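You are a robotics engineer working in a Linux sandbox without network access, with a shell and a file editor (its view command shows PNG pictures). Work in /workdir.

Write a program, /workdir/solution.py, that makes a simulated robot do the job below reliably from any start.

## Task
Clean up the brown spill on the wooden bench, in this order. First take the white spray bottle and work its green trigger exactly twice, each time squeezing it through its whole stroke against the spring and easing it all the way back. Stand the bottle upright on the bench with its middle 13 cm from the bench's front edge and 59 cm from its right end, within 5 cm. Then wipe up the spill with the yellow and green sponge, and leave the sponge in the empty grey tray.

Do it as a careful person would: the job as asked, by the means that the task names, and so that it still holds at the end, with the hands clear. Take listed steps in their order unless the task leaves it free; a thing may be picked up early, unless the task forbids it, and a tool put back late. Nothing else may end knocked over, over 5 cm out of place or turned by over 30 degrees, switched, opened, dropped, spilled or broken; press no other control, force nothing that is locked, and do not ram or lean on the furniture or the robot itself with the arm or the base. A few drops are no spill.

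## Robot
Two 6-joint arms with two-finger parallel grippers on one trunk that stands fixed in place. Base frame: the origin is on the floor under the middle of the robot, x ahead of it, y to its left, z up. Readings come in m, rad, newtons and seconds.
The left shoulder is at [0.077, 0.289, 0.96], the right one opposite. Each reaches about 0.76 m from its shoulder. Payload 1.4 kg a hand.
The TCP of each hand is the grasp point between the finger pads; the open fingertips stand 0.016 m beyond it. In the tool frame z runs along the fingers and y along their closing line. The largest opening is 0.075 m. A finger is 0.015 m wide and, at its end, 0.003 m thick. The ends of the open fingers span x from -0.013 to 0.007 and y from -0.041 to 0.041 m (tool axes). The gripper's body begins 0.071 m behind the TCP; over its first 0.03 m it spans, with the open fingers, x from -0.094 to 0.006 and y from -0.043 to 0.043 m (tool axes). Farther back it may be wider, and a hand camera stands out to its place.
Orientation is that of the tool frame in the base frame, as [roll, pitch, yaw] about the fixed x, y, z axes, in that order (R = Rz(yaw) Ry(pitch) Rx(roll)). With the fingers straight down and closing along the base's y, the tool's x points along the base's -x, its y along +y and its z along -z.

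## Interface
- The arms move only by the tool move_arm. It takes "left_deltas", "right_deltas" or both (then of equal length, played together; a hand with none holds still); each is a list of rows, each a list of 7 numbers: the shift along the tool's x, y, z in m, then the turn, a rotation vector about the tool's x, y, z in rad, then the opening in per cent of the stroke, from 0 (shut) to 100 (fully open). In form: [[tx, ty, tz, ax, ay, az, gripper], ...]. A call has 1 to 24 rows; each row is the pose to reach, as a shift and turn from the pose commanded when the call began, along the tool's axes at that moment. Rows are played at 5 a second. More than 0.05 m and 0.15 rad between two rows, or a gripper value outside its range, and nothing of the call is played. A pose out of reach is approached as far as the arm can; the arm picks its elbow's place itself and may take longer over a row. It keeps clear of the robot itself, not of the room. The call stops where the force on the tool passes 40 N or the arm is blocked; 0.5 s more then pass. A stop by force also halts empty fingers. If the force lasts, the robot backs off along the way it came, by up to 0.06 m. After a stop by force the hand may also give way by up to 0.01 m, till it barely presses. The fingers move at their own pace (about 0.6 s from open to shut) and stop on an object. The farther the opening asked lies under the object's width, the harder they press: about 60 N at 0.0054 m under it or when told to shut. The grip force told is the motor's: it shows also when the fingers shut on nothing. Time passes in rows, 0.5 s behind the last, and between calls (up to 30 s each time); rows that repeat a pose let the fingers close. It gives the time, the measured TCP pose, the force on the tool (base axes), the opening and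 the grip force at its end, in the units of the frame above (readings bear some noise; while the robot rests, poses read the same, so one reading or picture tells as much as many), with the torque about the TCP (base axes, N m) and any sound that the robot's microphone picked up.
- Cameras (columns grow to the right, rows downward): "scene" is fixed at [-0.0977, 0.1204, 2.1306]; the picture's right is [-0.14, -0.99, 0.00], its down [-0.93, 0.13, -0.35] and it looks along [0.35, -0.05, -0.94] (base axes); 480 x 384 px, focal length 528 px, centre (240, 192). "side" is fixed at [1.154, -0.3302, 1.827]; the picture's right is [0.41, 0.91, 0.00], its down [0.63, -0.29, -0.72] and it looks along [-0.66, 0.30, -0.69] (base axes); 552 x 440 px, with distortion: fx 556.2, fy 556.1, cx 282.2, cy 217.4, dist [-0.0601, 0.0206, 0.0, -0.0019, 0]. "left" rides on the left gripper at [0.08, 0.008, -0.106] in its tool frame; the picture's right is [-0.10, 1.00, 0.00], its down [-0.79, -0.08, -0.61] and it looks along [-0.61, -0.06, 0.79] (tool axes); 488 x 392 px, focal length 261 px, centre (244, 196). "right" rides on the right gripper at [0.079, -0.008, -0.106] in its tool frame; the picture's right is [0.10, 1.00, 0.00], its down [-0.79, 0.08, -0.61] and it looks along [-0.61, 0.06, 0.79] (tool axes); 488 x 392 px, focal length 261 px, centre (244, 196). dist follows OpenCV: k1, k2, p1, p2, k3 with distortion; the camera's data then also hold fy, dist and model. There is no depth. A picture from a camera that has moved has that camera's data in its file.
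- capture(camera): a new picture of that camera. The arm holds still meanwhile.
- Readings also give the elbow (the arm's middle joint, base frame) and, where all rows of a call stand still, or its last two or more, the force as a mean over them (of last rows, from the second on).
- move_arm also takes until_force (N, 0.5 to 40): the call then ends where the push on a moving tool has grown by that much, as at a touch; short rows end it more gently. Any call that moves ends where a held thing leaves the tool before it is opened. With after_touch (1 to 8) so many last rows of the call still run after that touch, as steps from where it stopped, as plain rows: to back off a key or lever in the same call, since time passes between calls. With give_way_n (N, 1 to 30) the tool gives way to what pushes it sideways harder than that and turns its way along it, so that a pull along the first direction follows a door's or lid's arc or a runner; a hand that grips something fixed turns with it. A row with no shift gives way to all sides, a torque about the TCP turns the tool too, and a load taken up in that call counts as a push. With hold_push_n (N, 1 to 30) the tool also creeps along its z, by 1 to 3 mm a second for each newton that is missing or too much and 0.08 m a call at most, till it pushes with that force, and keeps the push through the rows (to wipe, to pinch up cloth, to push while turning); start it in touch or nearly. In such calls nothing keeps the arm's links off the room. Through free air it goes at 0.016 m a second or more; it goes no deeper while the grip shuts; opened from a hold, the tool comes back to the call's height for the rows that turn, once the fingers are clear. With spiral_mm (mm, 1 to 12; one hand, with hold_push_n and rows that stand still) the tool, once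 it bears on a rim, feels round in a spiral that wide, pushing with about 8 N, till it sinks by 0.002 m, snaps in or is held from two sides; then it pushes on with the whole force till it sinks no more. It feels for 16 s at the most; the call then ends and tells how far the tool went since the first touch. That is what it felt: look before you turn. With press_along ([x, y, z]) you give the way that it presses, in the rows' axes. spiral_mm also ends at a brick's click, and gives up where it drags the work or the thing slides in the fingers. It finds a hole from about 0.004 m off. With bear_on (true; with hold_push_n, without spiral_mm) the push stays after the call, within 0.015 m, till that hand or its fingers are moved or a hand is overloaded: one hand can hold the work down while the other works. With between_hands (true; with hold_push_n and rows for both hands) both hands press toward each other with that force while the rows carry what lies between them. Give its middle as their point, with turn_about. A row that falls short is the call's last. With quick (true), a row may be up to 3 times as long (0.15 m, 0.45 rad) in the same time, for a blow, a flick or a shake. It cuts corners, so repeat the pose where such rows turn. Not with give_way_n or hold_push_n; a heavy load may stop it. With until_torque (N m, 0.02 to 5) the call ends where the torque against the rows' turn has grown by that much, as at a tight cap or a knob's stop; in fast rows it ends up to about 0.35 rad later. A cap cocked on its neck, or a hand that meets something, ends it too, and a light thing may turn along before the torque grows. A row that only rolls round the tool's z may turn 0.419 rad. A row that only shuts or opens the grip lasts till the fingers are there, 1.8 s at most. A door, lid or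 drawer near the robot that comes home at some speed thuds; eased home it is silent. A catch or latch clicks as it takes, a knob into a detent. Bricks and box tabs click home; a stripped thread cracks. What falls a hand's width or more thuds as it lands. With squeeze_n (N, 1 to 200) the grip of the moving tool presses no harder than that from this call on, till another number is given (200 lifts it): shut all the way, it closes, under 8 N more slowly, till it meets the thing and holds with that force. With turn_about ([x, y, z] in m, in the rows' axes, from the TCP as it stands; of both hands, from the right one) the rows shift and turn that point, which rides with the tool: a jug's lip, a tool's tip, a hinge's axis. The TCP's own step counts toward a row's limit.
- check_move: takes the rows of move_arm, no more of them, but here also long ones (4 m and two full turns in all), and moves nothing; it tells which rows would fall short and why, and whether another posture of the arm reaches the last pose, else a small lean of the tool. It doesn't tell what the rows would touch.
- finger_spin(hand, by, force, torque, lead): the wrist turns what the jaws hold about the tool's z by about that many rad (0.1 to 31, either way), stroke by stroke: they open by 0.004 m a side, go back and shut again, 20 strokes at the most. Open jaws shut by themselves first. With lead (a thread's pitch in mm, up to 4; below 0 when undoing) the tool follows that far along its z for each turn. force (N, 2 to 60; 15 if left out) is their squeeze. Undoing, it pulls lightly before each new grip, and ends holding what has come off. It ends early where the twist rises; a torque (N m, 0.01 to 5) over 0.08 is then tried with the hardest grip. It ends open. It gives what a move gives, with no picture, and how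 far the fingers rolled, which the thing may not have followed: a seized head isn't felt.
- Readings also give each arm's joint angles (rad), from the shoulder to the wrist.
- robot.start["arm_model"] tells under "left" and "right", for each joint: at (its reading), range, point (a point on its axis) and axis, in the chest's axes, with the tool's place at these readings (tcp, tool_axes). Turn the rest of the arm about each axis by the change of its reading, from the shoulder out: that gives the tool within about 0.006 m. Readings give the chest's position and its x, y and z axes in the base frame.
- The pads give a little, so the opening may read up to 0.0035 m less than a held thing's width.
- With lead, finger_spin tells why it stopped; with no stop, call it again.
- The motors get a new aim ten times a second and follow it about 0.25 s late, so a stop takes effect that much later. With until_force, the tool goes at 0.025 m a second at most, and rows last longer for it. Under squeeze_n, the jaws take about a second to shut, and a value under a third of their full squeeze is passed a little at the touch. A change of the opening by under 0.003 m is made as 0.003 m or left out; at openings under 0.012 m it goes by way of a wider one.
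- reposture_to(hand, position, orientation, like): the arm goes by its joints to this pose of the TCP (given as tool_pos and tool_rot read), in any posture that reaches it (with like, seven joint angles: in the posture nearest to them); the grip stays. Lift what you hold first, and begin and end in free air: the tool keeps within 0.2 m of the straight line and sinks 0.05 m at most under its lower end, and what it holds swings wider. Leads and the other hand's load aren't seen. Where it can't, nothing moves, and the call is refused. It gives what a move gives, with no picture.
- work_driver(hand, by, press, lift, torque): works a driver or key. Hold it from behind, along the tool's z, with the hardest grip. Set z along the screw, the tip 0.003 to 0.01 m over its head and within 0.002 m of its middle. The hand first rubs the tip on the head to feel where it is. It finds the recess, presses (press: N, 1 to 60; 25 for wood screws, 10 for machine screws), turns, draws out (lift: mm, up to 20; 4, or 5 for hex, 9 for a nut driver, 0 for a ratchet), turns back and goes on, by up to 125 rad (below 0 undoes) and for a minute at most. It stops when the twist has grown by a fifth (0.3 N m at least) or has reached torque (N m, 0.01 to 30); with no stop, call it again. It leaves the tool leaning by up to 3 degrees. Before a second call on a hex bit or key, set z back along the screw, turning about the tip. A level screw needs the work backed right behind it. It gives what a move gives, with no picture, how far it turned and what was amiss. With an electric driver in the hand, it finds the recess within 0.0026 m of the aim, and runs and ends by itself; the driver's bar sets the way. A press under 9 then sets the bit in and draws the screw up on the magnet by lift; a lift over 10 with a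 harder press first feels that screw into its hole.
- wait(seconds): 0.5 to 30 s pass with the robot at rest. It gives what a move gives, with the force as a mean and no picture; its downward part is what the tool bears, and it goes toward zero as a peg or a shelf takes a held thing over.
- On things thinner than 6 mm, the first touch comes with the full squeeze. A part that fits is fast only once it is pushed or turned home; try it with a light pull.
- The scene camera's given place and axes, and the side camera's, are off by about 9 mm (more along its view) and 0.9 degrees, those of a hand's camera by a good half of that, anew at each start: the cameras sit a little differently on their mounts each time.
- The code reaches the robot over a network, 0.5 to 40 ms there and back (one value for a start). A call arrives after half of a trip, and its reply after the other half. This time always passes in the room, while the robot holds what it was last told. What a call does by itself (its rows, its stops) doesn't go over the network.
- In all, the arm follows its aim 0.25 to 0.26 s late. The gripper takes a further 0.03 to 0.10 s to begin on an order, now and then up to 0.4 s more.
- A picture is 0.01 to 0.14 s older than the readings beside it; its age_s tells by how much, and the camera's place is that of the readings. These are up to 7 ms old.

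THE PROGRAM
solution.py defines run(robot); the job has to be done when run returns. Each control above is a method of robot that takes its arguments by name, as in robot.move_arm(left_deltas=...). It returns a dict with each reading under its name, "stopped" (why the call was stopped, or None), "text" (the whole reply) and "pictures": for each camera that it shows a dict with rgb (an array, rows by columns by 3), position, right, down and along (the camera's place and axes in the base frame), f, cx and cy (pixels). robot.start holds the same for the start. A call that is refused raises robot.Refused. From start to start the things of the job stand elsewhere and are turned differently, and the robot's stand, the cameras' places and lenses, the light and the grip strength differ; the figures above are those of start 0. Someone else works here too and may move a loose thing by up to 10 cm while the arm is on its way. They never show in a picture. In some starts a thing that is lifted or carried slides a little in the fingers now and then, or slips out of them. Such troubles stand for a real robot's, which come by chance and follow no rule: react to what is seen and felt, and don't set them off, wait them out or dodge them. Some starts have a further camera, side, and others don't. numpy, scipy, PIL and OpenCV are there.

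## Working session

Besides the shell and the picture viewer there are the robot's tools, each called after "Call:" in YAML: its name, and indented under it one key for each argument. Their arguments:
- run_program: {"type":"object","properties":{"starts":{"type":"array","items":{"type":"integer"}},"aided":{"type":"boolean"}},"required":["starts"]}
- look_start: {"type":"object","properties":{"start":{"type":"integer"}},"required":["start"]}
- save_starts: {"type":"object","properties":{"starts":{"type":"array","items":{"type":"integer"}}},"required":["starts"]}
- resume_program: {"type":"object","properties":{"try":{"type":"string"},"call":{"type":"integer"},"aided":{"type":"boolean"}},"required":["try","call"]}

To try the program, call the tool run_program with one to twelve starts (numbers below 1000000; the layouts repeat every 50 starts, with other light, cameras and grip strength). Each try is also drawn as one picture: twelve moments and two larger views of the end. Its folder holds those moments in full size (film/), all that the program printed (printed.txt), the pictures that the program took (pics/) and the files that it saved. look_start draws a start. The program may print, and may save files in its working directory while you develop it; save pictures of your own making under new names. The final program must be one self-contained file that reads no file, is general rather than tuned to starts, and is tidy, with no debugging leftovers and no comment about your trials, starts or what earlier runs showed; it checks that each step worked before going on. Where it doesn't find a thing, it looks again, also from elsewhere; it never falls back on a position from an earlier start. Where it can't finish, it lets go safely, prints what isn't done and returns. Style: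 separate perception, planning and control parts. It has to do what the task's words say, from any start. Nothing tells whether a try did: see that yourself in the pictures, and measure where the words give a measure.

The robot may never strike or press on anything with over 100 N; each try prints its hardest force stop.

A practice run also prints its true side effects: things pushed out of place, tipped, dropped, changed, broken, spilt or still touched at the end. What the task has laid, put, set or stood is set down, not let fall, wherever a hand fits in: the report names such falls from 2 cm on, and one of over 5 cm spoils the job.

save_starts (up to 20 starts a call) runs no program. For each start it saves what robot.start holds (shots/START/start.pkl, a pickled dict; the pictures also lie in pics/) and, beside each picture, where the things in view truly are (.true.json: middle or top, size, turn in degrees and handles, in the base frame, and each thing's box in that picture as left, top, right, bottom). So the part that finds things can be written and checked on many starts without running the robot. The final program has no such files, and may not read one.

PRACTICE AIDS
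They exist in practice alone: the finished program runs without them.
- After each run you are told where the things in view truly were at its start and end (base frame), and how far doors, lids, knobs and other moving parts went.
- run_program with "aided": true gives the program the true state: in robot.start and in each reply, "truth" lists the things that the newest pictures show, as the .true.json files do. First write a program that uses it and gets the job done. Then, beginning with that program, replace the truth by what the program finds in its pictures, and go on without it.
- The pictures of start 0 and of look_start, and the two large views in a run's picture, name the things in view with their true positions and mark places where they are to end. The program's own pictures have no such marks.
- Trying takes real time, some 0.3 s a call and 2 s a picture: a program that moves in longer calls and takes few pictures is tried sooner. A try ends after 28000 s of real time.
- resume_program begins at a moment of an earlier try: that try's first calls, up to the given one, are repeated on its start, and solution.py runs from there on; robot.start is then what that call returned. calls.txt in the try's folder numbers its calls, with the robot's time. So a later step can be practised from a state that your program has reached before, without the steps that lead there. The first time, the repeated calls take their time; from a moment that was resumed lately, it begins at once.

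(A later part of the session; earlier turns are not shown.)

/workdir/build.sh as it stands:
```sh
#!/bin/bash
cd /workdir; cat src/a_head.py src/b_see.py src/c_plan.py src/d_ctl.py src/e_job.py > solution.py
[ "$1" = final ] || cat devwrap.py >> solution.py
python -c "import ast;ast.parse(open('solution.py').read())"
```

```bash
cd /workdir && ./build.sh && python lint.py; wc -l src/*.py solution.py; cat src/e_job.py
```

```text
unused def _truth 1881
unused local _truth n
unused local _truth k
unused local run n
unused local run k
unused arg far_to_near _eye
long 1872 135
long 1878 183
long 1888 124
long 1901 162
long 1911 129
   130 src/a_head.py
   640 src/b_see.py
   441 src/c_plan.py
   177 src/d_ctl.py
   479 src/e_job.py
  1912 solution.py
  3779 total
# ======================================================================================
# The job
# ======================================================================================

PARKED = {"left": Pose.tool((0.28, 0.27, 1.06), 0, rad(70)),
          "right": Pose.tool((0.28, -0.50, 1.06), 0, rad(70))}
ATTEMPTS = 8


def park(hand):
    hand.move(PARKED[hand.name], opening=MAX_OPENING)


def persist(step, let_go):
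    """Do a step; after a setback let go of everything and begin the step anew."""
    for attempt in range(ATTEMPTS):
        try:
            if attempt:
                let_go()
            return step()
        except Setback as setback:
            print(f"Setback: {setback}.")
    raise Trouble("there were too many setbacks")


# ---- The survey ----


def measure_corner(hand):
    """The bench's front right corner, from a far and a close look that agree.

    Each look counts most for the edge that it sees lengthwise.
    """
    far_lookouts = [Pose.tool((x, y, 1.05), rad(heading), rad(dip)) for x, y, heading, dip in (
        (0.36, -0.58, -60, 62), (0.40, -0.62, -75, 55), (0.30, -0.45, -45, 60),
        (0.42, -0.40, -65, 70), (0.25, -0.65, -30, 55))]
    for far in far_lookouts:
        hand.move(far)
        rough = find_corner(hand.look(calibrate=True), (0.4, -0.85), (0.25, 0.35))
        if rough is None:
            continue
        for close in itertools.islice(corner_lookouts(hand.arm, rough), 2):
            hand.move(close)
            corner = find_corner(hand.look(calibrate=True), rough + (0.02, 0.02, 0), (0.13, 0.13))
            if corner is not None and norm(corner - rough) < 0.06:
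                hand.move(far)
                return corner + (rough - corner) * (0.75, 0.25, 0)
    raise Trouble("the bench's front right corner was not found")


def survey(left, right):
    """Find the bench's edges and the spill."""
    for hand in (left, right):
        hand.move(Pose.tool((0.9 * hand.aim.p[0], hand.aim.p[1], 1.06), 0, rad(70)))
    front, right_end, _ = measure_corner(right)
    places = [on_bench((front + 0.13, y)) for y in (0.08, -0.02, 0.2)]
    stain = left.search(spill_lookouts(left.arm, places),
                        lambda view: find_spill(view, (front + 0.12, 0.05), (0.1, 0.3)),
                        "the spill")
    park(left)
    left.look(calibrate=True)
    return Site(front, right_end, stain.mean(0))


# ---- The bottle ----

GOAL_TOLERANCE = 0.02


def close_in(hand, grip, bottle, standoffs, detect=track_bottle):
    """Approach a grip; at each distance look and correct until the hand is in line."""
    for standoff in standoffs:
        for _ in range(3):
            ready = standing_off(hand.arm, grip.on(bottle), standoff)
            hand.reach(ready, speed=0.12, opening=grip.opening)
            seen = detect(hand.look(), bottle)
            if seen is None:
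                raise Setback("the bottle is not where it was")
            shift, swing = grip.on(bottle).gap(grip.on(seen.pose))
            bottle, detect = seen.pose, track_bottle
            if shift < standoff / 4 and swing < rad(12):
                break
        else:
            raise Setback("the hand does not get in line with the bottle")
    hand.reach(grip.on(bottle), speed=0.08)


def draw_back(hand):
    """Take the open fingers away from the bottle, as far as the arm has room."""
    distances = STANDOFF * np.array([1.0, 0.7, 0.4, 0.0])
    hand.move(standing_off(hand.arm, hand.aim, *distances), speed=0.1, load=0.0)


class BottleWork:
    """The right hand holds and moves the bottle; the left hand works its trigger."""

    def __init__(self, left, right, site):
        self.pincher, self.holder, self.site = left, right, site
        self.spraying = site.spraying(right.arm)
        self.planner = TurnPlanner(right.arm, self.spraying.p)
        self.grip = None            # while the right hand is at the bottle
        self.grip_height = None     # over the bench, while it holds the bottle
        self.pinching = False       # while the left hand is at the bottle
        self.strokes = 0
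        self.failures = collections.Counter()       # of each grip, since one last took hold

    @property
    def promising_grips(self):
        return [grip for grip in GRIPS if self.failures[grip] < 2]

    def spray(self):
        """Take the bottle, aim it at the spill and make the strokes that are still due."""
        if self.strokes < STROKES:
            self.take_for_spraying()
            self.carry_to(self.spraying)
            self.close_in_on_trigger()
            while self.strokes < STROKES:
                self.stroke()
            self.leave_trigger()

    def stand_at_goal(self):
        """Set the bottle down at its place, and move it again until it is seen to stand there."""
        arm, stand = self.holder.arm, None
        for _ in range(4):
            if self.grip:
                stand = easiest_stand(arm, self.grip, self.site.goal)
                self.carry_to(stand)
                self.release()
            bottle = self.locate(stand)
            if norm(on_bench(bottle.apply(BOTTLE_MIDDLE)) - self.site.goal) < GOAL_TOLERANCE:
                return park(self.holder)
            self.take(safest_grip(arm, bottle, self.promising_grips), bottle)
        raise Trouble("the bottle does not stay at its place")

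    def let_go(self):
        """Leave the bottle standing where it is, from any state."""
        if self.pinching:
            self.leave_trigger()
        if self.grip:
            self.release()

    def locate(self, guess=None):
        """The standing bottle, confirmed by a close look."""
        hand = self.holder
        for attempt in range(6):
            if guess is None:
                guess = hand.search(bottle_lookouts(hand.arm, self.site), find_bottle,
                                    "the standing bottle").pose
            close_ups = list(itertools.islice(bottle_close_ups(hand.arm, guess), 1 + attempt // 2))
            if not close_ups:
                raise Trouble("the bottle is out of reach")
            hand.move(close_ups[-1])
            seen = find_bottle(hand.look(calibrate=True))
            if seen is None:
                guess = None
                continue
            distance = norm(seen.pose.apply(COLLAR) - guess.apply(COLLAR))
            if distance < 0.045 and abs(wrap(seen.pose.heading - guess.heading)) < rad(20):
                return seen.pose
            guess = seen.pose
        raise Trouble("the bottle could not be seen clearly")

    def take_for_spraying(self):
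        """Get hold of the bottle's head from behind, standing it down turned where need be."""
        stand = None
        for _ in range(5):
            bottle = self.locate(stand)
            grip, stand = self.planner.next_step(bottle, self.promising_grips)
            self.take(grip, bottle)
            if stand is None:
                return
            if norm((stand.p - bottle.p)[:2]) < 0.015:
                self.turn_to(stand.heading)
            else:
                self.carry_to(stand)
            self.release()
        raise Trouble("the bottle could not be turned to the hand")

    def take(self, grip, bottle):
        hand = self.holder
        self.failures[grip] += 1
        hand.move(raised(hand.arm, standing_off(hand.arm, grip.on(bottle), STANDOFF), OVER_BOTTLE))
        self.grip = grip
        close_in(hand, grip, bottle, (STANDOFF, 0.035))
        hand.set_opening(grip.width + 0.012)
        hand.set_opening(0.0, step=0.004)
        self.grip_height = hand.pose.p[2] - BENCH_Z
        self.check_hold()
        self.failures.clear()
        hand.move(hand.aim, speed=0.08, load=0.5 * pause_in_carry(hand.arm, hand.aim)[1])

    def check_hold(self):
        if abs(self.holder.width - self.grip.width) > 0.005:
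            raise Setback("the bottle is not held properly")

    def at_grip_height(self, tool):
        return Pose(on_bench(tool.p, self.grip_height), tool.R)

    def hop(self, tool):
        """Lift the bottle, carry it a short way and let it sink to a pause, all in one call."""
        hand, lift = self.holder, CARRY_HEIGHT * UP
        hand.travel([(self.at_grip_height(hand.aim).shifted(lift), BOTTLE_WEIGHT, 5),
                     (tool.shifted(lift), BOTTLE_WEIGHT, 14),
                     (*pause_in_carry(hand.arm, tool), 5)])
        self.check_hold()

    def carry_to(self, stand):
        hand = self.holder
        start, goal = self.at_grip_height(hand.aim), self.at_grip_height(self.grip.on(stand))
        distance, angle = start.gap(goal)
        shares = np.linspace(0, 1, int((distance + 0.3 * angle) / 0.33) + 2)[1:-1]
        for tool in within_reach(hand.arm, [start.towards(goal, share) for share in shares]):
            self.hop(tool)
        self.hop(goal)
        error = goal.p - self.at_grip_height(hand.pose).p
        if norm(error) > 0.012:
            self.hop(goal.shifted(error))

    def turn_to(self, heading):
        """Turn the bottle on its foot."""
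        foot = (self.holder.aim @ self.grip.tool.inverse()).p
        tool = self.grip.on(Pose.upright(foot, heading))
        self.holder.move(self.at_grip_height(tool), speed=0.1)
        self.check_hold()

    def release(self):
        """Lower the bottle onto the bench if the fingers hold it, open them and draw back."""
        hand = self.holder
        if self.grip_height and hand.width > EMPTY:
            down = self.at_grip_height(Pose(hand.pose.p, hand.aim.R))
            hand.move(down, speed=0.05, load=0.6 * hand.load)
            hand.move(down.shifted(-0.002 * UP), speed=0.06, load=0.0)
        self.grip_height = None
        hand.set_opening(self.grip.opening, step=0.005)
        draw_back(hand)
        hand.rise_to(OVER_BOTTLE, opening=MAX_OPENING)
        self.grip = None

    def close_in_on_trigger(self):
        bottle = self.holder.pose @ self.grip.tool.inverse()
        ready = standing_off(self.pincher.arm, PINCH.on(bottle), 0.085)
        self.pincher.move(aside(self.pincher.arm, ready))
        self.pinching = True
        close_in(self.pincher, PINCH, bottle, (0.085, 0.05, 0.025), catch_bottle)

    def stroke(self):
        """Squeeze the trigger until it clicks at the end of its stroke, and ease it back."""
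        hand = self.pincher
        self.check_hold()
        hand.set_opening(0.072)
        try:
            hand.set_opening(0.036, step=0.003, squeeze_n=30)
        finally:
            clicked = hand.link.heard("click")
            self.strokes += clicked
        hand.set_opening(0.072, step=0.003)
        if not clicked:
            raise Setback("the trigger did not reach the end of its stroke")
        if hand.width < 0.069:
            raise Setback("the trigger is not free")

    def leave_trigger(self):
        hand = self.pincher
        hand.set_opening(MAX_OPENING, step=0.003)
        draw_back(hand)
        self.pinching = False
        hand.move(aside(hand.arm, hand.aim))
        park(hand)


# ---- The sponge ----


class SpongeWork:
    """The left hand wipes with the sponge and lays it in the tray; the right hand looks on."""

    def __init__(self, left, right, site):
        self.hand, self.watcher, self.site = left, right, site
        self.stain = self.tray = None
        self.tray_steady = False    # once two searches have found it at the same place
        self.engaged = False        # while the hand is low at the sponge
        self.bench_error = 0.0      # how much higher than it is the hand sees the bench

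    @property
    def holding(self):
        return self.hand.opening == 0 and self.hand.width > EMPTY

    def wipe(self):
        """Wipe until no stain is seen any more."""
        if self.stain is None:
            self.measure_stain()
        self.take(self.locate_sponge(self.site.spill + (-0.04, 0.2, 0)).pose)
        remains = self.stain
        for _ in range(4):
            self.scrub(remains)
            remains = self.remaining_stain()
            if remains is None:
                return
        raise Trouble("some of the spill does not come off")

    def put_away(self):
        """Lay the sponge in the tray, again until it is seen to lie there."""
        last_place = self.site.spill + (0, 0.15, 0)
        for _ in range(4):
            if self.holding:
                self.lay_in_tray()
                last_place = self.tray.p
            sponge = self.locate_sponge(last_place)
            if lies_in_tray(sponge, self.tray):
                return park(self.hand)
            self.take(sponge.pose)
            if leans(sponge.pose):
                self.hand.rise_to(0.13, speed=0.1)
                raise Setback("the sponge was leaning on the tray")
        raise Trouble("the sponge does not stay in the tray")

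    def let_go(self):
        """Leave the sponge lying beside the spill, or where it has slipped to."""
        if self.holding:
            tool = self.tool_for(beside_spill(self.hand.arm, self.site))
            self.hand.rise_to(SPONGE_GRIP[2] + OVER_RIM, load=0.0)
            self.hand.move(Pose(np.append(tool.p[:2], self.hand.aim.p[2]), tool.R), speed=0.15)
            self.set_down(tool)
        if self.engaged:
            self.withdraw()

    def measure_stain(self):
        """See the spill once more, from close by and with the hand that is to wipe it."""
        spill = self.site.spill
        self.stain = self.hand.search(close_ups(self.hand.arm, spill),
                                      lambda view: find_spill(view, spill, (0.08, 0.1)),
                                      "the spill")
        self.site.spill = self.stain.mean(0)

    def locate(self, detect, what, place):
        """A close sighting of a thing on the bench that agrees with the look before it."""
        hand, last = self.hand, None
        for _ in range(6):
            last = last or hand.search(bench_lookouts(hand.arm, place), detect, what)
            lookouts = itertools.islice(close_ups(hand.arm, last.pose.p), 3)
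            seen = hand.scan(lookouts, detect)
            if seen and norm(seen.pose.p - last.pose.p) < 0.04:
                return seen
            last = seen
        raise Trouble(f"{what} could not be seen clearly")

    def locate_sponge(self, place):
        """Find the tray first, as it may hide part of the sponge, and then the sponge."""
        front = self.site.front
        tray_place = self.tray.p if self.tray else self.site.spill + (-0.04, 0.33, 0)
        tray = self.locate(lambda view: find_tray(view, front), "the tray", tray_place).pose
        self.tray_steady = self.tray is not None and norm(on_bench(tray.p) - self.tray.p) < 0.015
        self.tray = Pose.upright(on_bench(tray.p), tray.heading)
        return self.locate(lambda view: find_sponge(view, front, self.tray), "the sponge", place)

    def tool_for(self, sponge, load=0.0):
        tool = sponge_tool(self.hand.arm, sponge.shifted(self.bench_error * UP), load)
        if tool is None:
            raise Trouble("the left hand cannot take the sponge to its place")
        return tool

    def take(self, sponge):
        hand = self.hand
        self.engaged, self.bench_error = True, 0.0
        heading = sponge_approach(hand.arm, sponge)
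        for standoff in (0.08, 0.04):
            tool = self.tool_for(sponge_to_hand(sponge, heading))
            ready = nearest_in_reach(hand.arm, [tool.backed(standoff), tool.backed(0.7 * standoff)])
            hand.reach(ready, tolerance=0.003, speed=0.15)
            seen = track_sponge(hand.look(), sponge, self.tray)
            if seen is None or norm(seen.pose.p - sponge.p) > standoff / 3:
                raise Setback("the sponge is not where it was")
            sponge = seen.pose
        self.close_on(self.tool_for(sponge_to_hand(sponge, heading)))
        self.bench_error = np.clip(hand.pose.p[2] - SPONGE_GRIP[2] - BENCH_Z, -0.012, 0.012)
        hand.move(hand.aim.shifted(HOVER * UP), speed=0.1)
        self.check_hold()

    def close_on(self, tool):
        """Grip the sponge, and again a little lower if the fingers pinch only its top."""
        hand = self.hand
        for depth in (0.0, 0.004, 0.008):
            if depth:
                hand.set_opening(MAX_OPENING, step=0.006)
            hand.reach(tool.shifted(-depth * UP), tolerance=0.003, speed=0.08)
            hand.set_opening(0.0, squeeze_n=SPONGE_SQUEEZE)
            if hand.width > SPONGE_WELL_HELD:
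                return

    def check_hold(self):
        if not self.holding:
            raise Setback("the sponge is not in the hand")

    def scrub(self, remains):
        hand = self.hand
        path = [self.tool_for(pose, -WIPING_PUSH)
                for pose in wiping_path(hand.arm, self.stain, remains)]
        hand.move(path[0].shifted(HOVER * UP), speed=0.15)
        hand.move(path[0], speed=0.08, load=-WIPING_PUSH)
        for tool in path[1:]:
            hand.move(tool, speed=0.14)
        hand.move(hand.aim.shifted(HOVER * UP), speed=0.1, load=0.0)
        hand.move(self.tool_for(beside_spill(hand.arm, self.site)).shifted(HOVER * UP), speed=0.15)
        self.check_hold()

    def remaining_stain(self):
        """The points of the spill that the right hand's camera still sees, or None."""
        def inspect(view):
            patches, share_seen = find_stain(view, self.site.spill, (0.075, 0.08))
            return patches if share_seen > 0.9 else None

        lookouts = spill_lookouts(self.watcher.arm, [self.site.spill - (0, 0.04, 0)])
        patches = self.watcher.search(lookouts, inspect, "a clear view of the spill")
        park(self.watcher)
        return np.vstack(patches) if patches else None

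    def lay_in_tray(self):
        """Carry the sponge low, lift it to the rim, correct by a look and let it down."""
        hand = self.hand
        inside = way_into_tray(hand.arm, self.tray.shifted(self.bench_error * UP))[-1]
        before = standing_off(hand.arm, inside.shifted(OVER_RIM * UP), 0.04, 0.02, 0.0)
        halfway = hand.aim.towards(before, max(1 - 0.16 / norm(before.p - hand.aim.p), 0.0))
        hand.move(Pose(np.append(halfway.p[:2], before.p[2]), halfway.R), speed=0.15)
        hand.reach(before, tolerance=0.003, speed=0.15)
        seen = track_tray(hand.look(), self.tray, self.site.front)
        if seen:
            self.tray = Pose.upright(on_bench(seen.pose.p), seen.pose.heading)
        elif not self.tray_steady:
            raise Setback("the tray is not where it was")
        above, *way, inside = way_into_tray(hand.arm, self.tray.shifted(self.bench_error * UP))
        hand.reach(above, tolerance=0.003, speed=0.1)
        self.check_hold()
        for tool in way:
            hand.move(tool, speed=0.06)
        self.set_down(inside)
        self.withdraw()

    def set_down(self, tool):
        """Lay the sponge down and let go; foam that clings to a fingertip is slid off it."""
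        hand = self.hand
        hand.move(tool, speed=0.06)
        hand.move(tool, speed=0.06, load=-1.0)
        hand.set_opening(MAX_OPENING, step=0.006)
        hand.link.call("wait", seconds=1.0)
        for slide in (-0.02, 0.02, -0.03, 0.03):
            hand.rise_to(0.1, speed=0.08, load=0.0)
            if not sponge_clings(hand.look(), hand.pose, self.tray):
                return
            print("The sponge clings to a finger.")
            hand.move(tool, speed=0.06)
            hand.move(tool.shifted(slide * along(heading_of(tool.R[:, 2]))), speed=0.06)

    def withdraw(self):
        hand = self.hand
        if hand.opening < MAX_OPENING:
            hand.set_opening(MAX_OPENING, step=0.006)
        hand.rise_to(0.1, speed=0.08, load=0.0)
        hand.rise_to(0.18)
        self.engaged = False


def run(robot):
    left, right = Link(robot).hands
    undone = ["spraying twice", "standing the bottle at its place", "wiping up the spill",
              "leaving the sponge in the tray"]
    work = None
    try:
        site = persist(lambda: survey(left, right), lambda: None)
        bottle, sponge = BottleWork(left, right, site), SpongeWork(left, right, site)
        for work, step in ((bottle, bottle.spray), (bottle, bottle.stand_at_goal),
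                           (sponge, sponge.wipe), (sponge, sponge.put_away)):
            persist(step, work.let_go)
            undone.pop(0)
        print("The job is done.")
    except Trouble as trouble:
        print(f"Giving up: {trouble}. Not done: {', '.join(undone)}.")
        for _ in range(3 if work else 0):
            with contextlib.suppress(Trouble):
                return work.let_go()
```

```bash
cd /workdir && cat src/a_head.py src/c_plan.py
```

```text
"""Clean up a spill: spray twice, stand the bottle aside, wipe, and put the sponge in the tray.

The right hand holds the bottle by its head while the left hand pinches the trigger against the
collar. The left hand then wipes. Things are located by fitting their shapes to the pictures of
the hand cameras, always once more from close by before they are touched.

Parts: geometry, perception, planning, control, the job.
"""

import collections
import contextlib
import itertools
from dataclasses import dataclass
from functools import cached_property

import cv2
import numpy as np
from scipy.spatial.transform import Rotation

BENCH_Z = 0.72
GOAL_FROM_FRONT = 0.13
GOAL_FROM_RIGHT = 0.59
STROKES = 2
MAX_OPENING = 0.075
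EMPTY = 0.004       # fingers that shut further than this hold nothing
UP = np.array([0.0, 0.0, 1.0])
rad = np.radians


class Trouble(Exception):
    """A step cannot be finished."""


class Setback(Trouble):
    """A step went wrong in a way that a new attempt can mend."""


class Shortfall(Setback):
    """A hand did not get all the way to its goal."""


# ======================================================================================
# Geometry
# ======================================================================================


def norm(vector):
    return float(np.linalg.norm(vector))


def wrap(angle, period=2 * np.pi):
    return (angle + period / 2) % period - period / 2


def along(heading):
    """The level unit vector with this heading."""
    return np.array([np.cos(heading), np.sin(heading), 0.0])


def heading_of(vector):
    return float(np.arctan2(vector[1], vector[0]))


def on_bench(point, height=0.0):
    return np.array([point[0], point[1], BENCH_Z + height])


def turn(rotation_vector):
    return cv2.Rodrigues(np.asarray(rotation_vector, float))[0]


def turn_vector(matrix):
    return Rotation.from_matrix(matrix).as_rotvec()


@dataclass(frozen=True, eq=False)
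class Pose:
    """A place and an orientation; the columns of R are the frame's axes."""

    p: np.ndarray
    R: np.ndarray

    @staticmethod
    def upright(point, heading):
        """A thing that stands at this point with its x axis along the heading."""
        return Pose(np.asarray(point, float), turn(heading * UP))

    @staticmethod
    def tool(point, heading, dip):
        """A hand whose fingers point along the heading, dip below level and close level."""
        z = along(heading) * np.cos(dip) - UP * np.sin(dip)
        y = along(heading + np.pi / 2)
        return Pose(np.asarray(point, float), np.column_stack([np.cross(y, z), y, z]))

    def __matmul__(self, other):
        return Pose(self.p + self.R @ other.p, self.R @ other.R)

    def inverse(self):
        return Pose(-self.R.T @ self.p, self.R.T)

    def apply(self, points):
        return np.asarray(points) @ self.R.T + self.p

    def shifted(self, shift):
        return Pose(self.p + shift, self.R)

    def backed(self, distance):
        """Drawn back along its own z axis."""
        return self.shifted(-distance * self.R[:, 2])

    def towards(self, other, share):
        swing = turn(share * turn_vector(other.R @ self.R.T))
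        return Pose(self.p + share * (other.p - self.p), swing @ self.R)

    def gap(self, other):
        """Distance and angle to another pose."""
        return norm(other.p - self.p), norm(turn_vector(other.R @ self.R.T))

    @property
    def heading(self):
        return heading_of(self.R[:, 0])

    @property
    def lean(self):
        return float(np.arccos(np.clip(self.R[2, 2], -1, 1)))


ORIGIN = Pose(np.zeros(3), np.eye(3))


# ======================================================================================
# Planning
# ======================================================================================

JOINT_STIFFNESS = np.array([80.0, 80.0, 80.0, 10.0, 10.0, 10.0])    # N m per rad
OFFSET_SPREAD = rad([2.0, 2.0, 3.0, 4.0, 3.0, 3.0])
POSITION_SPREAD = 0.002
WRIST_LENGTH = 0.185
CAMERA_PLACE = np.array([0.08, 0.0, -0.106])


class Kinematics:
    """One arm's chain of six joints."""

    def __init__(self, model, chest):
        self.joints = [i for i, axis in enumerate(model["axis"]) if norm(axis) > 0.5]
        self.at = np.array(model["at"])[self.joints]
        self.limits = np.array(model["range"])[self.joints].T
        self.points = chest.apply(np.array(model["point"])[self.joints])
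        axes = np.array(model["axis"])[self.joints] @ chest.R.T
        self.axes = axes / np.linalg.norm(axes, axis=1, keepdims=True)
        tool_axes = Rotation.from_matrix(np.array(model["tool_axes"]).T).as_matrix()
        self.tool = chest @ Pose(np.array(model["tcp"]), tool_axes)
        self.offsets, self.evidence = np.zeros(6), []
        self.ready = np.array([0.0, 0.4, 1.5, 0.5, np.pi / 2, 0.0])

    def forward(self, angles):
        """The tool's true pose and the Jacobian (shift rows, then turn rows)."""
        return self.as_read(angles + self.offsets)

    def as_read(self, angles):
        """The same, as the robot reckons it from its motors."""
        chain, points, axes = ORIGIN, [], []
        for point, axis, change in zip(self.points, self.axes, angles - self.at):
            points.append(chain.apply(point))
            axes.append(chain.R @ axis)
            swing = turn(axis * change)
            chain = chain @ Pose(point - swing @ point, swing)
        tool = chain @ self.tool
        return tool, np.hstack([np.cross(axes, tool.p - np.array(points)), axes]).T

    def learn(self, angles, error, weight):
        """Fit the joints' offsets to all turns that have been seen between reading and truth."""
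        self.evidence.append((self.as_read(angles)[1][3:], error, weight))
        shifts = self.as_read(self.at)[1][:3] / POSITION_SPREAD
        prior = rad(0.7) ** 2 * (shifts.T @ shifts + np.diag(OFFSET_SPREAD ** -2))
        offsets = self.offsets
        for scale in rad([6, 4, 2, 1.5, 1.5, 1.5]):
            normal, pull = prior, np.zeros(6)
            for axes, error, weight in self.evidence:
                weighted = axes.T @ weight / (1 + (norm(error - axes @ offsets) / scale) ** 2) ** 2
                normal, pull = normal + weighted @ axes, pull + weighted @ error
            offsets = np.linalg.solve(normal, pull)
        self.offsets = offsets

    def solve(self, pose, start=None):
        """Joint angles that reach the pose, or None."""
        angles = self.ready if start is None else start
        weights = np.repeat([1.0, 0.2], 3)
        for _ in range(30):
            tool, jacobian = self.forward(angles)
            error = weights * np.append(pose.p - tool.p, turn_vector(pose.R @ tool.R.T))
            if norm(error) < 1e-4:
                return angles
            jacobian = weights[:, None] * jacobian
            step = jacobian.T @ np.linalg.solve(jacobian @ jacobian.T + 5e-5 * np.eye(6), error)
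            angles = np.clip(angles + step * min(1, 0.6 / np.abs(step).max()), *self.limits)
        return None

    def path(self, start, goal, shares):
        """Joint angles along the straight line, or evenly between both ends if that is barred."""
        path, first = [start], self.forward(start)[0]
        for share in shares:
            path.append(self.solve(first.towards(goal, share), path[-1]))
            if path[-1] is None:
                last = self.solve(goal)
                if last is None:
                    raise Shortfall(f"the hand cannot reach {np.round(goal.p, 2)}")
                return [start + part * (last - start) for part in shares]
        return path[1:]

    def heading_to(self, point):
        return heading_of(point - self.points[0])

    def braced(self, angles, load):
        """The angles to command so that the soft joints come to these under a downward load."""
        return angles + load * self.forward(angles)[1][2] / JOINT_STIFFNESS

    def sag(self, pose, load):
        """How far the tool gives way under a downward load."""
        angles = self.solve(pose)
        return 0.0 if angles is None else self.forward(self.braced(angles, load))[0].gap(pose)[0]

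    def meets_body(self, angles):
        """Whether the wrist or the camera would come too near the shoulder or the trunk."""
        tool = self.as_read(angles)[0]
        wrist = tool.backed(WRIST_LENGTH).p - self.points[1]
        camera = tool.apply(CAMERA_PLACE) - self.points[1]
        return wrist[0] < 0.04 or norm(camera) < 0.11 or (camera[0] < 0.12 and camera[2] < -0.085)

    def room(self, pose, load=0.0):
        """How far the joints stay from their limits at this pose (rad); below 0: out of reach."""
        angles = self.solve(pose)
        if angles is None or self.meets_body(angles):
            return -1.0
        both = np.array([angles, self.braced(angles, load)])
        stretched = np.array([0, 0, 0.25, 0, 0.2, 0])
        return float(np.minimum(both - self.limits[0] - stretched, self.limits[1] - both).min())


def lookout(target, heading, dip, distance, elevation=rad(15)):
    """The hand's pose that has the target before its camera, this far off the fingers' line."""
    offset = CAMERA_PLACE + distance * np.array([-np.sin(elevation), 0, np.cos(elevation)])
    return Pose.tool(target, heading, dip) @ Pose(-offset, np.eye(3))


def within_reach(arm, poses):
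    return (pose for pose in poses if arm.room(pose) > 0.05)


def corner_lookouts(arm, corner):
    """Close views of a corner; steep ones along the bench's end depend least on the height."""
    choices = itertools.product(rad([-30, -45, -60]), rad(np.arange(40, 75, 5)))
    choices = sorted(choices, key=lambda choice: -np.sin(choice[0]) / np.tan(choice[1] - rad(12)))
    target = corner + (0.01, 0.015, 0)
    return within_reach(arm, (lookout(target, *choice, 0.23, rad(12)) for choice in choices))


def bottle_lookouts(arm, site):
    """Views from high up, over the part of the bench that the right hand can reach."""
    for distance, shift in itertools.product((0.33, 0.42), (-0.13, -0.28, 0.02)):
        target = on_bench((site.front + 0.12, site.spill[1] + shift), COLLAR[2])
        yield from within_reach(arm, (lookout(target, rad(heading), rad(55), distance)
                                      for heading in (20, 55, -15)))


def spill_lookouts(arm, places):
    """Views of places on the bench from higher than the bottle's top."""
    choices = itertools.product(rad([0, 25, -25]), places)
    return within_reach(arm, (lookout(place, arm.heading_to(place) + swing, rad(65), 0.42)
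                              for swing, place in choices))


def bottle_close_ups(arm, bottle):
    """Close views from above the bottle's top, those that show it from its side first."""
    def awkwardness(choice):
        heading, dip = choice
        hidden = max(0.65 - abs(np.sin(heading - bottle.heading)), 0)
        return 10 * hidden + abs(heading - rad(20)) + 3 * (rad(45) - dip)

    choices = itertools.product(rad(np.arange(-40, 81, 15)), rad([45, 35]))
    target = on_bench(bottle.p, 0.24)
    return within_reach(arm, (lookout(target, *choice, 0.22)
                              for choice in sorted(choices, key=awkwardness)))


@dataclass
class Site:
    """The places that stay put."""

    front: float
    right_end: float
    spill: np.ndarray

    @property
    def goal(self):
        return on_bench((self.front + GOAL_FROM_FRONT, self.right_end + GOAL_FROM_RIGHT))

    def spraying(self, holder):
        """The bottle aimed at the spill, crosswise before the arms so that both reach it."""
        heading = holder.heading_to(self.spill - (0.05, 0.17, 0)) + rad(58)
        return Pose.upright(self.spill - 0.18 * along(heading), heading)


def nearest_in_reach(arm, poses):
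    """The first of these poses that leaves the arm room, or else the one that leaves it most."""
    return next(within_reach(arm, poses), None) or max(poses, key=arm.room)


def standing_off(arm, tool, *distances):
    """The hand drawn back level by the first distance in reach, and tilted if that helps."""
    back = -along(heading_of(tool.R[:, 2]))
    choices = itertools.product(distances, rad([0, 8, -8, 16, -16, 24, -24]))
    return nearest_in_reach(arm, [Pose(tool.p + distance * back, tool.R @ turn((0, tilt, 0)))
                                  for distance, tilt in choices])


def raised(arm, tool, height):
    """The hand at this height over the bench, and turned as far as the reach demands."""
    inward = np.sign(wrap(arm.heading_to(tool.p) - heading_of(tool.R[:, 2]))) * UP
    choices = itertools.product(rad([0, 15, 30]), rad([0, 10, -10, -20, -30]))
    return nearest_in_reach(arm, [Pose(on_bench(tool.p, height),
                                       turn(swing * inward) @ tool.R @ turn((0, tilt, 0)))
                                  for swing, tilt in choices])


def aside(arm, tool):
    """The hand moved to the left and up, on its way between the trigger and its own side."""
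    return standing_off(arm, tool.shifted((0, 0.1, 0.05)), 0.0, -0.02, -0.04)


def pause_in_carry(arm, tool):
    """Pose and load for a halt over this pose, at which the bottle stands on the bench.

    An arm that rests far below its command counts as blocked, so where it would sag too much the
    bench bears part of the weight.
    """
    sag = arm.sag(tool, BOTTLE_WEIGHT)
    if sag < MOST_SAG:
        return tool.shifted(0.015 * UP), BOTTLE_WEIGHT
    return tool, BOTTLE_WEIGHT * MOST_SAG / sag


@dataclass(frozen=True, eq=False)
class Grip:
    """A way to take hold of the bottle."""

    tool: Pose          # in the bottle's frame
    opening: float      # on the way in
    width: float        # once shut
    risk: float = 0.0   # of lifting the bottle so

    def on(self, bottle):
        return Pose(bottle.apply(self.tool.p), turn(bottle.heading * UP) @ self.tool.R)

    def strain(self, arm, bottle):
        """Small where the arm has room to close in and lift, endless where it has none."""
        tool = self.on(bottle)
        if abs(heading_of(tool.R[:, 2])) > rad(110):
            return np.inf
        room = min(arm.room(tool), arm.room(tool.shifted(CARRY_HEIGHT * UP), BOTTLE_WEIGHT))
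        if room < 0.04:
            return np.inf
        ready = standing_off(arm, tool, STANDOFF)
        way_in = min(arm.room(ready), arm.room(raised(arm, ready, OVER_BOTTLE)))
        return 0.04 / room if way_in > 0.05 else np.inf


def head_grip(heading, dip, ahead):
    return Grip(Pose.tool((ahead, 0, 0.252), rad(heading), rad(dip)), MAX_OPENING, 0.024, 1.0)


def neck_grip(heading):
    """From the side, narrow enough to pass between neck and trigger.

    Fingers that lose the bottle's weight spring up, and from here they would knock its head.
    """
    return Grip(Pose.tool((0, 0, 0.189), rad(heading), rad(10)), 0.053, 0.031, 6.0)


BOTTLE_WEIGHT = 7.5
MOST_SAG = 0.05
CARRY_HEIGHT = 0.035
OVER_BOTTLE = 0.33
STANDOFF = 0.075
SPRAY_GRIP = head_grip(0, 40, 0.0)
GRIPS = (SPRAY_GRIP, head_grip(0, 25, 0.0), head_grip(180, 40, 0.01), head_grip(180, 25, 0.01),
         neck_grip(90), neck_grip(-90))
PINCH = Grip(Pose.tool((0.016, 0.006, 0.199), rad(-90), rad(-5)), MAX_OPENING, 0.052)


HEADINGS = rad(np.arange(0, 360, 10))


def stands_at(middle):
    """The bottle with its middle at this place, at each of the headings."""
    return [Pose.upright(middle - BOTTLE_MIDDLE[0] * along(heading), heading)
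            for heading in HEADINGS]


def with_margin(strains):
    """The strains over all headings, allowing for the bottle to end up turned a little."""
    near = np.mean([np.roll(strains, shift, -1) for shift in (-1, 0, 1)], axis=0)
    return near + sum(0.3 * np.isinf(np.roll(strains, shift, -1)) for shift in (-2, 2))


class TurnPlanner:
    """Finds the fewest and safest regrips that lead to the grip for spraying.

    The bottle is turned where it stands, or else carried to a spot where the arm has more room.
    """

    REGRIP_COST = 2.0

    def __init__(self, arm, spot):
        self.arm, self.spot = arm, spot

    def best_stands(self, middle, carrying=np.inf):
        """For each grip: the cost of going on from its best stand at this place, and that stand."""
        stands = stands_at(middle)
        strain = np.array([[grip.strain(self.arm, stand) for stand in stands] for grip in GRIPS])
        retaking = with_margin(strain)
        onward = retaking[GRIPS.index(SPRAY_GRIP)]
        for _ in range(2):
            held = np.minimum((strain + onward).min(1), carrying)
            onward = np.minimum(onward, (retaking + self.REGRIP_COST + held[:, None]).min(0))
        return {grip: (costs.min(), stands[costs.argmin()])
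                for grip, costs in zip(GRIPS, strain + onward)}

    @cached_property
    def carried(self):
        return {grip: (cost + grip.risk, stand)
                for grip, (cost, stand) in self.best_stands(self.spot).items()}

    def next_step(self, bottle, grips):
        """Which of these grips to take now, and where to stand the bottle (None: spray)."""
        if SPRAY_GRIP in grips and np.isfinite(SPRAY_GRIP.strain(self.arm, bottle)):
            return SPRAY_GRIP, None
        turned = self.best_stands(on_bench(bottle.apply(BOTTLE_MIDDLE)),
                                  [self.carried[grip][0] for grip in GRIPS])
        best = {grip: min(turned[grip], self.carried[grip], key=lambda way: way[0])
                for grip in grips}
        grip = cheapest(grips, lambda grip: grip.strain(self.arm, bottle) + best[grip][0])
        return grip, best[grip][1]


def cheapest(grips, cost):
    costs = [cost(grip) for grip in grips]
    if not np.isfinite(costs).any():
        raise Trouble("the bottle is out of reach")
    return grips[np.argmin(costs)]


def safest_grip(arm, bottle, grips):
    return cheapest(grips, lambda grip: grip.strain(arm, bottle) + grip.risk)


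def easiest_stand(arm, grip, middle):
    """The bottle with its middle at this place, turned as suits the arm."""
    stands = stands_at(middle)
    return stands[with_margin([grip.strain(arm, stand) for stand in stands]).argmin()]


SPONGE_DIP = rad(60)
SPONGE_GRIP = np.array([-0.008, 0.0, 0.025])
SPONGE_SQUEEZE = 10.0
SPONGE_WELL_HELD = 0.034    # its least width under that squeeze
WIPING_PUSH = 5.0
TRAY_FLOOR = 0.004
HOVER = 0.025
OVER_RIM = 0.06


def sponge_tool(arm, sponge, load=0.0):
    """The hand's pose on the sponge, as steep as the reach allows; None if out of reach."""
    for dip in SPONGE_DIP - rad(np.arange(0, 16, 3)):
        tool = sponge @ Pose.tool(SPONGE_GRIP, 0.0, dip)
        if min(arm.room(tool, load), arm.room(tool.shifted(OVER_RIM * UP))) > 0.03:
            return tool
    return None


def bench_lookouts(arm, place):
    """Views of the bench from high up, round about this place."""
    views = (((0, 0, 0), 62), ((-0.08, 0, 0), 72), ((0, -0.15, 0), 62), ((0, 0.15, 0), 62))
    for swing, (shift, dip) in itertools.product(rad([0, -25, 25]), views):
        target = on_bench(place) + shift
        pose = lookout(target, arm.heading_to(target) + swing, rad(dip), 0.40)
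        yield from within_reach(arm, [pose])


def close_ups(arm, target):
    """Views of a place on the bench, the steepest first."""
    choices = itertools.product(rad([66, 58, 50, 42]), arm.heading_to(target) + rad([0, -25, 25]))
    return within_reach(arm, (lookout(target, heading, dip, 0.27) for dip, heading in choices))


def leans(sponge):
    return sponge.lean > rad(12)


def sponge_to_hand(sponge, heading):
    """A level stand-in for the sponge, with its x axis toward this heading rather than against it.

    One that leans on the tray is taken by its upper end, so that the fingers stay over the rim.
    """
    place = sponge.p
    if leans(sponge):
        place = on_bench(sponge.apply((0.05 * sponge.R[2, 0], 0, SPONGE.centre[2])), TRAY_SIZE[2])
    return Pose.upright(place, heading + wrap(sponge.heading - heading, np.pi))


def sponge_approach(arm, sponge):
    """The heading at which to take the sponge: away from the arm, unless that is out of reach."""
    away = sponge_to_hand(sponge, arm.heading_to(sponge.p)).heading
    return away if sponge_tool(arm, sponge_to_hand(sponge, away)) else away + np.pi


def wiping_path(arm, stain, remains):
    """Poses of the sponge that sweep to and fro over the stain, shifted toward its remains."""
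    middle = stain.mean(0)
    frame = Pose.upright(middle, arm.heading_to(middle))
    ahead, across, _ = np.abs(frame.inverse().apply(stain)).max(0)
    ahead, across = np.clip(ahead - 0.015, 0.02, 0.028), np.clip(across + 0.03, 0.055, 0.07)
    frame = frame.shifted(np.clip(remains.mean(0) - middle, -0.015, 0.015))
    lanes = ahead * np.array([-1, -1, -1, 0, 0, 1, 1, 1, 0, -1, 0])
    return [Pose(frame.apply((x, (-1) ** i * across, 0)), frame.R) for i, x in enumerate(lanes)]


def beside_spill(arm, site):
    """A pose of the sponge that leaves the view of the spill free."""
    place = site.spill + (-0.03, 0.125, 0)
    return Pose.upright(place, arm.heading_to(place))


def steps_into_tray(crosswise):
    """Poses of the sponge from over the rim down to its place, relative to that place.

    Crosswise it barely fits, so there its near end goes in first and is drawn to the near wall.
    """
    if not crosswise:
        return [ORIGIN.shifted(OVER_RIM * UP), ORIGIN]
    rim, tilted = TRAY_SIZE[2] - TRAY_FLOOR, turn((0, -rad(20), 0))
    return [Pose((rim + 0.035) * UP, tilted), Pose(rim * UP, tilted),
            Pose(np.array([-0.02, 0.0, rim]), tilted), ORIGIN.shifted((-0.014, 0.0, 0.0))]


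def way_into_tray(arm, tray):
    """The hand's poses that lay the sponge in the tray, turned so as to leave it most room."""
    outline = np.vstack([rounded(0.09, 0.06, 0.008, 0), rounded(0.04, 0.09, 0.004, 0)])

    def clearance(heading):
        turned = Pose.upright(ORIGIN.p, heading - tray.heading).apply(outline)
        return (TRAY_SIZE / 2 - np.abs(turned).max(0))[:2].min()

    headings = arm.heading_to(tray.p) + rad(np.arange(-75, 76, 3))
    for heading in sorted(headings, key=clearance, reverse=True):
        place = Pose.upright(tray.p + TRAY_FLOOR * UP, heading)
        steps = steps_into_tray(crosswise=abs(np.cos(heading - tray.heading)) < 0.7)
        tools = [sponge_tool(arm, place @ step) for step in steps]
        if all(tools):
            return tools
    raise Trouble("the tray is out of reach")


def lies_in_tray(sponge, tray):
    """Whether a sighting shows the sponge between the tray's walls and flat on its floor."""
    inside = np.all(np.abs(tray.inverse().apply(sponge.pose.p)) < (0.045, 0.035, 0.027))
    return inside and not leans(sponge.pose) and sponge.overlap > 0.95
```

```bash
cd /workdir && cat src/d_ctl.py; cat devwrap.py src/devwrap.py 2>/dev/null; cat build.sh
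```

```text
# ======================================================================================
# Control
# ======================================================================================


class Link:
    """The robot, with its hands and its newest readings."""

    def __init__(self, robot):
        self.robot = robot
        self.readings = robot.start
        self.hands = Hand(self, "left"), Hand(self, "right")

    def call(self, name, **arguments):
        try:
            reply = getattr(self.robot, name)(**arguments)
        except self.robot.Refused as refusal:
            raise Trouble(f"the robot refused {name}: {refusal}") from refusal
        if "left_tool_pos" in reply:
            self.readings = reply
        return reply

    def heard(self, sound):
        """Whether the microphone picked this up during the last move."""
        return sound in str(self.readings.get("heard"))


class Hand:
    """One arm with its gripper and camera. It keeps track of the pose it has commanded."""

    ROWS_PER_CALL = 24

    def __init__(self, link, name):
        start = link.readings
        self.link, self.name = link, name
        chest = Pose(np.array(start["chest position"]), np.array(start["chest axes"]).T)
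        self.arm = Kinematics(start["arm_model"][name], chest)
        self.camera = HandCamera(start["pictures"][name], self.pose_as_read)
        self.command, self.aimed_angles, self.load = self.pose_as_read, self.angles, 0.0
        self.opening = MAX_OPENING
        self.calibrate(start["pictures"][name])

    def reading(self, what):
        return self.link.readings[f"{self.name}_{what}"]

    @property
    def width(self):
        return self.reading("gripper_width")

    @property
    def angles(self):
        return np.array(self.reading("joint angles"))[self.arm.joints]

    @property
    def pose_as_read(self):
        axes = Rotation.from_euler("xyz", self.reading("tool_rot")).as_matrix()
        return Pose(np.array(self.reading("tool_pos")), axes)

    @property
    def pose(self):
        """The reading, corrected for the joints' offsets."""
        true, read = self.arm.forward(self.angles)[0], self.arm.as_read(self.angles)[0]
        return true @ read.inverse() @ self.pose_as_read

    @property
    def aim(self):
        return self.arm.forward(self.aimed_angles)[0]

    def calibrate(self, picture):
        self.camera.calibrate(picture)
        seen = misalignment(self.camera.view(picture, self.pose_as_read, self.width))
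        if seen:
            self.arm.learn(self.angles, *seen)

    def look(self, calibrate=False):
        picture = self.link.call("capture", camera=self.name)["pictures"][self.name]
        if calibrate:
            self.calibrate(picture)
        return self.camera.view(picture, self.pose, self.width)

    def move(self, goal, speed=0.2, load=None, opening=None):
        """Go to a pose, braced for a downward load; the opening changes halfway."""
        distance, angle = self.aim.gap(goal)
        load = self.load if load is None else load
        effort = distance + 0.3 * angle + 0.005 * abs(load - self.load)
        self.travel([(goal, load, int(np.ceil(7 * effort / speed)) + 1)], opening)

    def travel(self, legs, opening=None):
        """Go through legs (goal, load, number of rows), easing in and out of each."""
        path, loads = [self.aimed_angles], [self.load]
        for goal, load, count in legs:
            shares = np.linspace(0, 1, count + 1)[1:]
            shares = 0.2 * shares + 0.4 * (1 - np.cos(np.pi * shares))
            path += self.arm.path(path[-1], goal, shares)
            loads += list(loads[-1] + shares * (load - loads[-1]))
        steps, previous = [], self.command
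        for row, (angles, load) in enumerate(zip(path[1:], loads[1:]), 1):
            width = self.opening if opening is None or 2 * row < len(path) else opening
            command = self.arm.as_read(self.arm.braced(angles, load))[0]
            distance, angle = previous.gap(command)
            count = int(max(distance / 0.045, angle / 0.135)) + 1
            steps += [(previous.towards(command, (i + 1) / count), width) for i in range(count)]
            previous = command
        self.aimed_angles, self.load = path[-1], loads[-1]
        for first in range(0, len(steps), self.ROWS_PER_CALL):
            self.play(steps[first:first + self.ROWS_PER_CALL])

    def play(self, steps, **options):
        """Send one call of commanded poses, each with its opening."""
        rows = []
        for command, opening in steps:
            local = self.command.inverse() @ command
            per_cent = np.clip(100 * opening / MAX_OPENING, 0, 100)
            rows.append([float(value) for value in (*local.p, *turn_vector(local.R), per_cent)])
        before = [hand.pose_as_read for hand in self.link.hands]
        reply = self.link.call("move_arm", **{f"{self.name}_deltas": rows}, **options)
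        self.command, self.opening = steps[-1]
        if reply["stopped"]:
            # A stop makes the measured pose the commanded one, for the resting hand too.
            for hand, pose in zip(self.link.hands, before):
                hand.command = pose
            self.load = 0.0
            self.fall_back()
            raise Setback(reply["stopped"].split(";")[0])
        if "out of reach" in reply["text"]:
            self.fall_back()
            raise Shortfall(f"the {self.name} hand fell short")

    def fall_back(self):
        """Take the present pose for the one aimed at."""
        self.aimed_angles = self.angles
        bracing = self.arm.as_read(self.arm.braced(self.angles, self.load))[0]
        self.command = bracing if self.load else self.pose_as_read

    def settle(self, goal, tolerance):
        """Make up for the joints' friction, in free air."""
        for _ in range(3):
            pose, aim = self.pose, self.aim
            if norm(goal.p - pose.p) < tolerance:
                return
            if norm(goal.p - pose.p) > 0.035:
                raise Setback(f"the {self.name} hand is held up")
            self.move(Pose(aim.p + goal.p - pose.p, goal.R @ pose.R.T @ aim.R))

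    def reach(self, goal, tolerance=0.0015, **options):
        self.move(goal, **options)
        self.settle(goal, tolerance)

    def set_opening(self, opening, step=MAX_OPENING, **options):
        """Work the fingers alone, by at most this step a row."""
        count = int(np.ceil(abs(opening - self.opening) / step - 1e-6))
        openings = [*np.linspace(self.opening, opening, count + 1)[1:], opening, opening]
        self.play([(self.command, value) for value in openings], **options)

    def rise_to(self, height, **options):
        """Go straight up, unless the hand is that high over the bench already."""
        if self.aim.p[2] < BENCH_Z + height - 0.002:
            self.move(raised(self.arm, self.aim, height), **options)

    def scan(self, lookouts, detect, calibrate=False):
        """Look from one pose after another until the detector finds something; else None."""
        for pose in lookouts:
            with contextlib.suppress(Shortfall):
                self.move(pose)
            found = detect(self.look(calibrate))
            if found is not None:
                return found
        return None

    def search(self, lookouts, detect, what):
        """Scan from high up, which also serves to calibrate, for something that must be there."""
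        found = self.scan(lookouts, detect, calibrate=True)
        if found is None:
            raise Trouble(f"{what} was not found")
        return found




import pickle as _pickle, traceback as _tb
class _Rec:
    def __init__(s,robot): s._r=robot; s.start=robot.start; s.Refused=robot.Refused; s.log=[('start',{},dict(robot.start))]; s.notes=[]
    def __getattr__(s,n):
        def f(**k):
            rep=getattr(s._r,n)(**k); s.log.append((n,k,dict(rep)))
            if rep.get('stopped'): print('   #STOP',len(s.log)-1)
            for line in rep.get('text','').split('\n'):
                if not line.startswith(('stops so','stopped','heard: click','t:','left_','right_','chest','taken','left joints','right joints')): print('   #',len(s.log)-1,line[:200])
            return rep
        return f
def _truth(name):
    for n,k,r in _REC.log[::-1]:
        for t in r.get('truth') or []:
            if t['name']==name: return t
def _plain(x):
    if isinstance(x,Pose): return ('Pose',x.p,x.R)
    if isinstance(x,Sighting): return ('Sighting',x.pose.p,x.pose.R,x.overlap,x.evidence)
    if isinstance(x,View): return ('View',x.pose.p,x.pose.R,x.rgb.clip(0,255).astype(np.uint8),x.clear>0.5,x.focal,x.centre)
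    if isinstance(x,(list,tuple)): return [_plain(y) for y in x]
    return x if isinstance(x,(int,float,str,np.ndarray,type(None))) else str(type(x))
_depth=[0]
def _spy(name):
    f=globals()[name]
    def g(*a):
        _depth[0]+=1
        try: out=f(*a)
        finally: _depth[0]-=1
        if _depth[0]==0: _REC.notes.append((len(_REC.log)-1,name,_plain(a),_plain(out)))
        return out
    globals()[name]=g
for _n in ('catch_bottle','track_bottle','find_bottle','find_sponge','find_tray','find_stain','find_corner','track_tray','track_sponge','sponge_clings'): _spy(_n)
_run=run
def run(robot):
    global _REC
    np.set_printoptions(suppress=True,precision=4,linewidth=200)
    _REC=_Rec(robot)
    try: _run(_REC)
    except Exception: _tb.print_exc(file=__import__('sys').stdout)
    finally:
        for n,k,r in _REC.log[1:]:
            if 'pictures' in r: r['pictures']={c:{a:b for a,b in p.items() if a!='rgb'} for c,p in (r['pictures'] or {}).items()}
        _pickle.dump(_REC.log,open('log.pkl','wb')); _pickle.dump(_REC.notes,open('notes.pkl','wb'))
#!/bin/bash
cd /workdir; cat src/a_head.py src/b_see.py src/c_plan.py src/d_ctl.py src/e_job.py > solution.py
[ "$1" = final ] || cat devwrap.py >> solution.py
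python -c "import ast;ast.parse(open('solution.py').read())"
```

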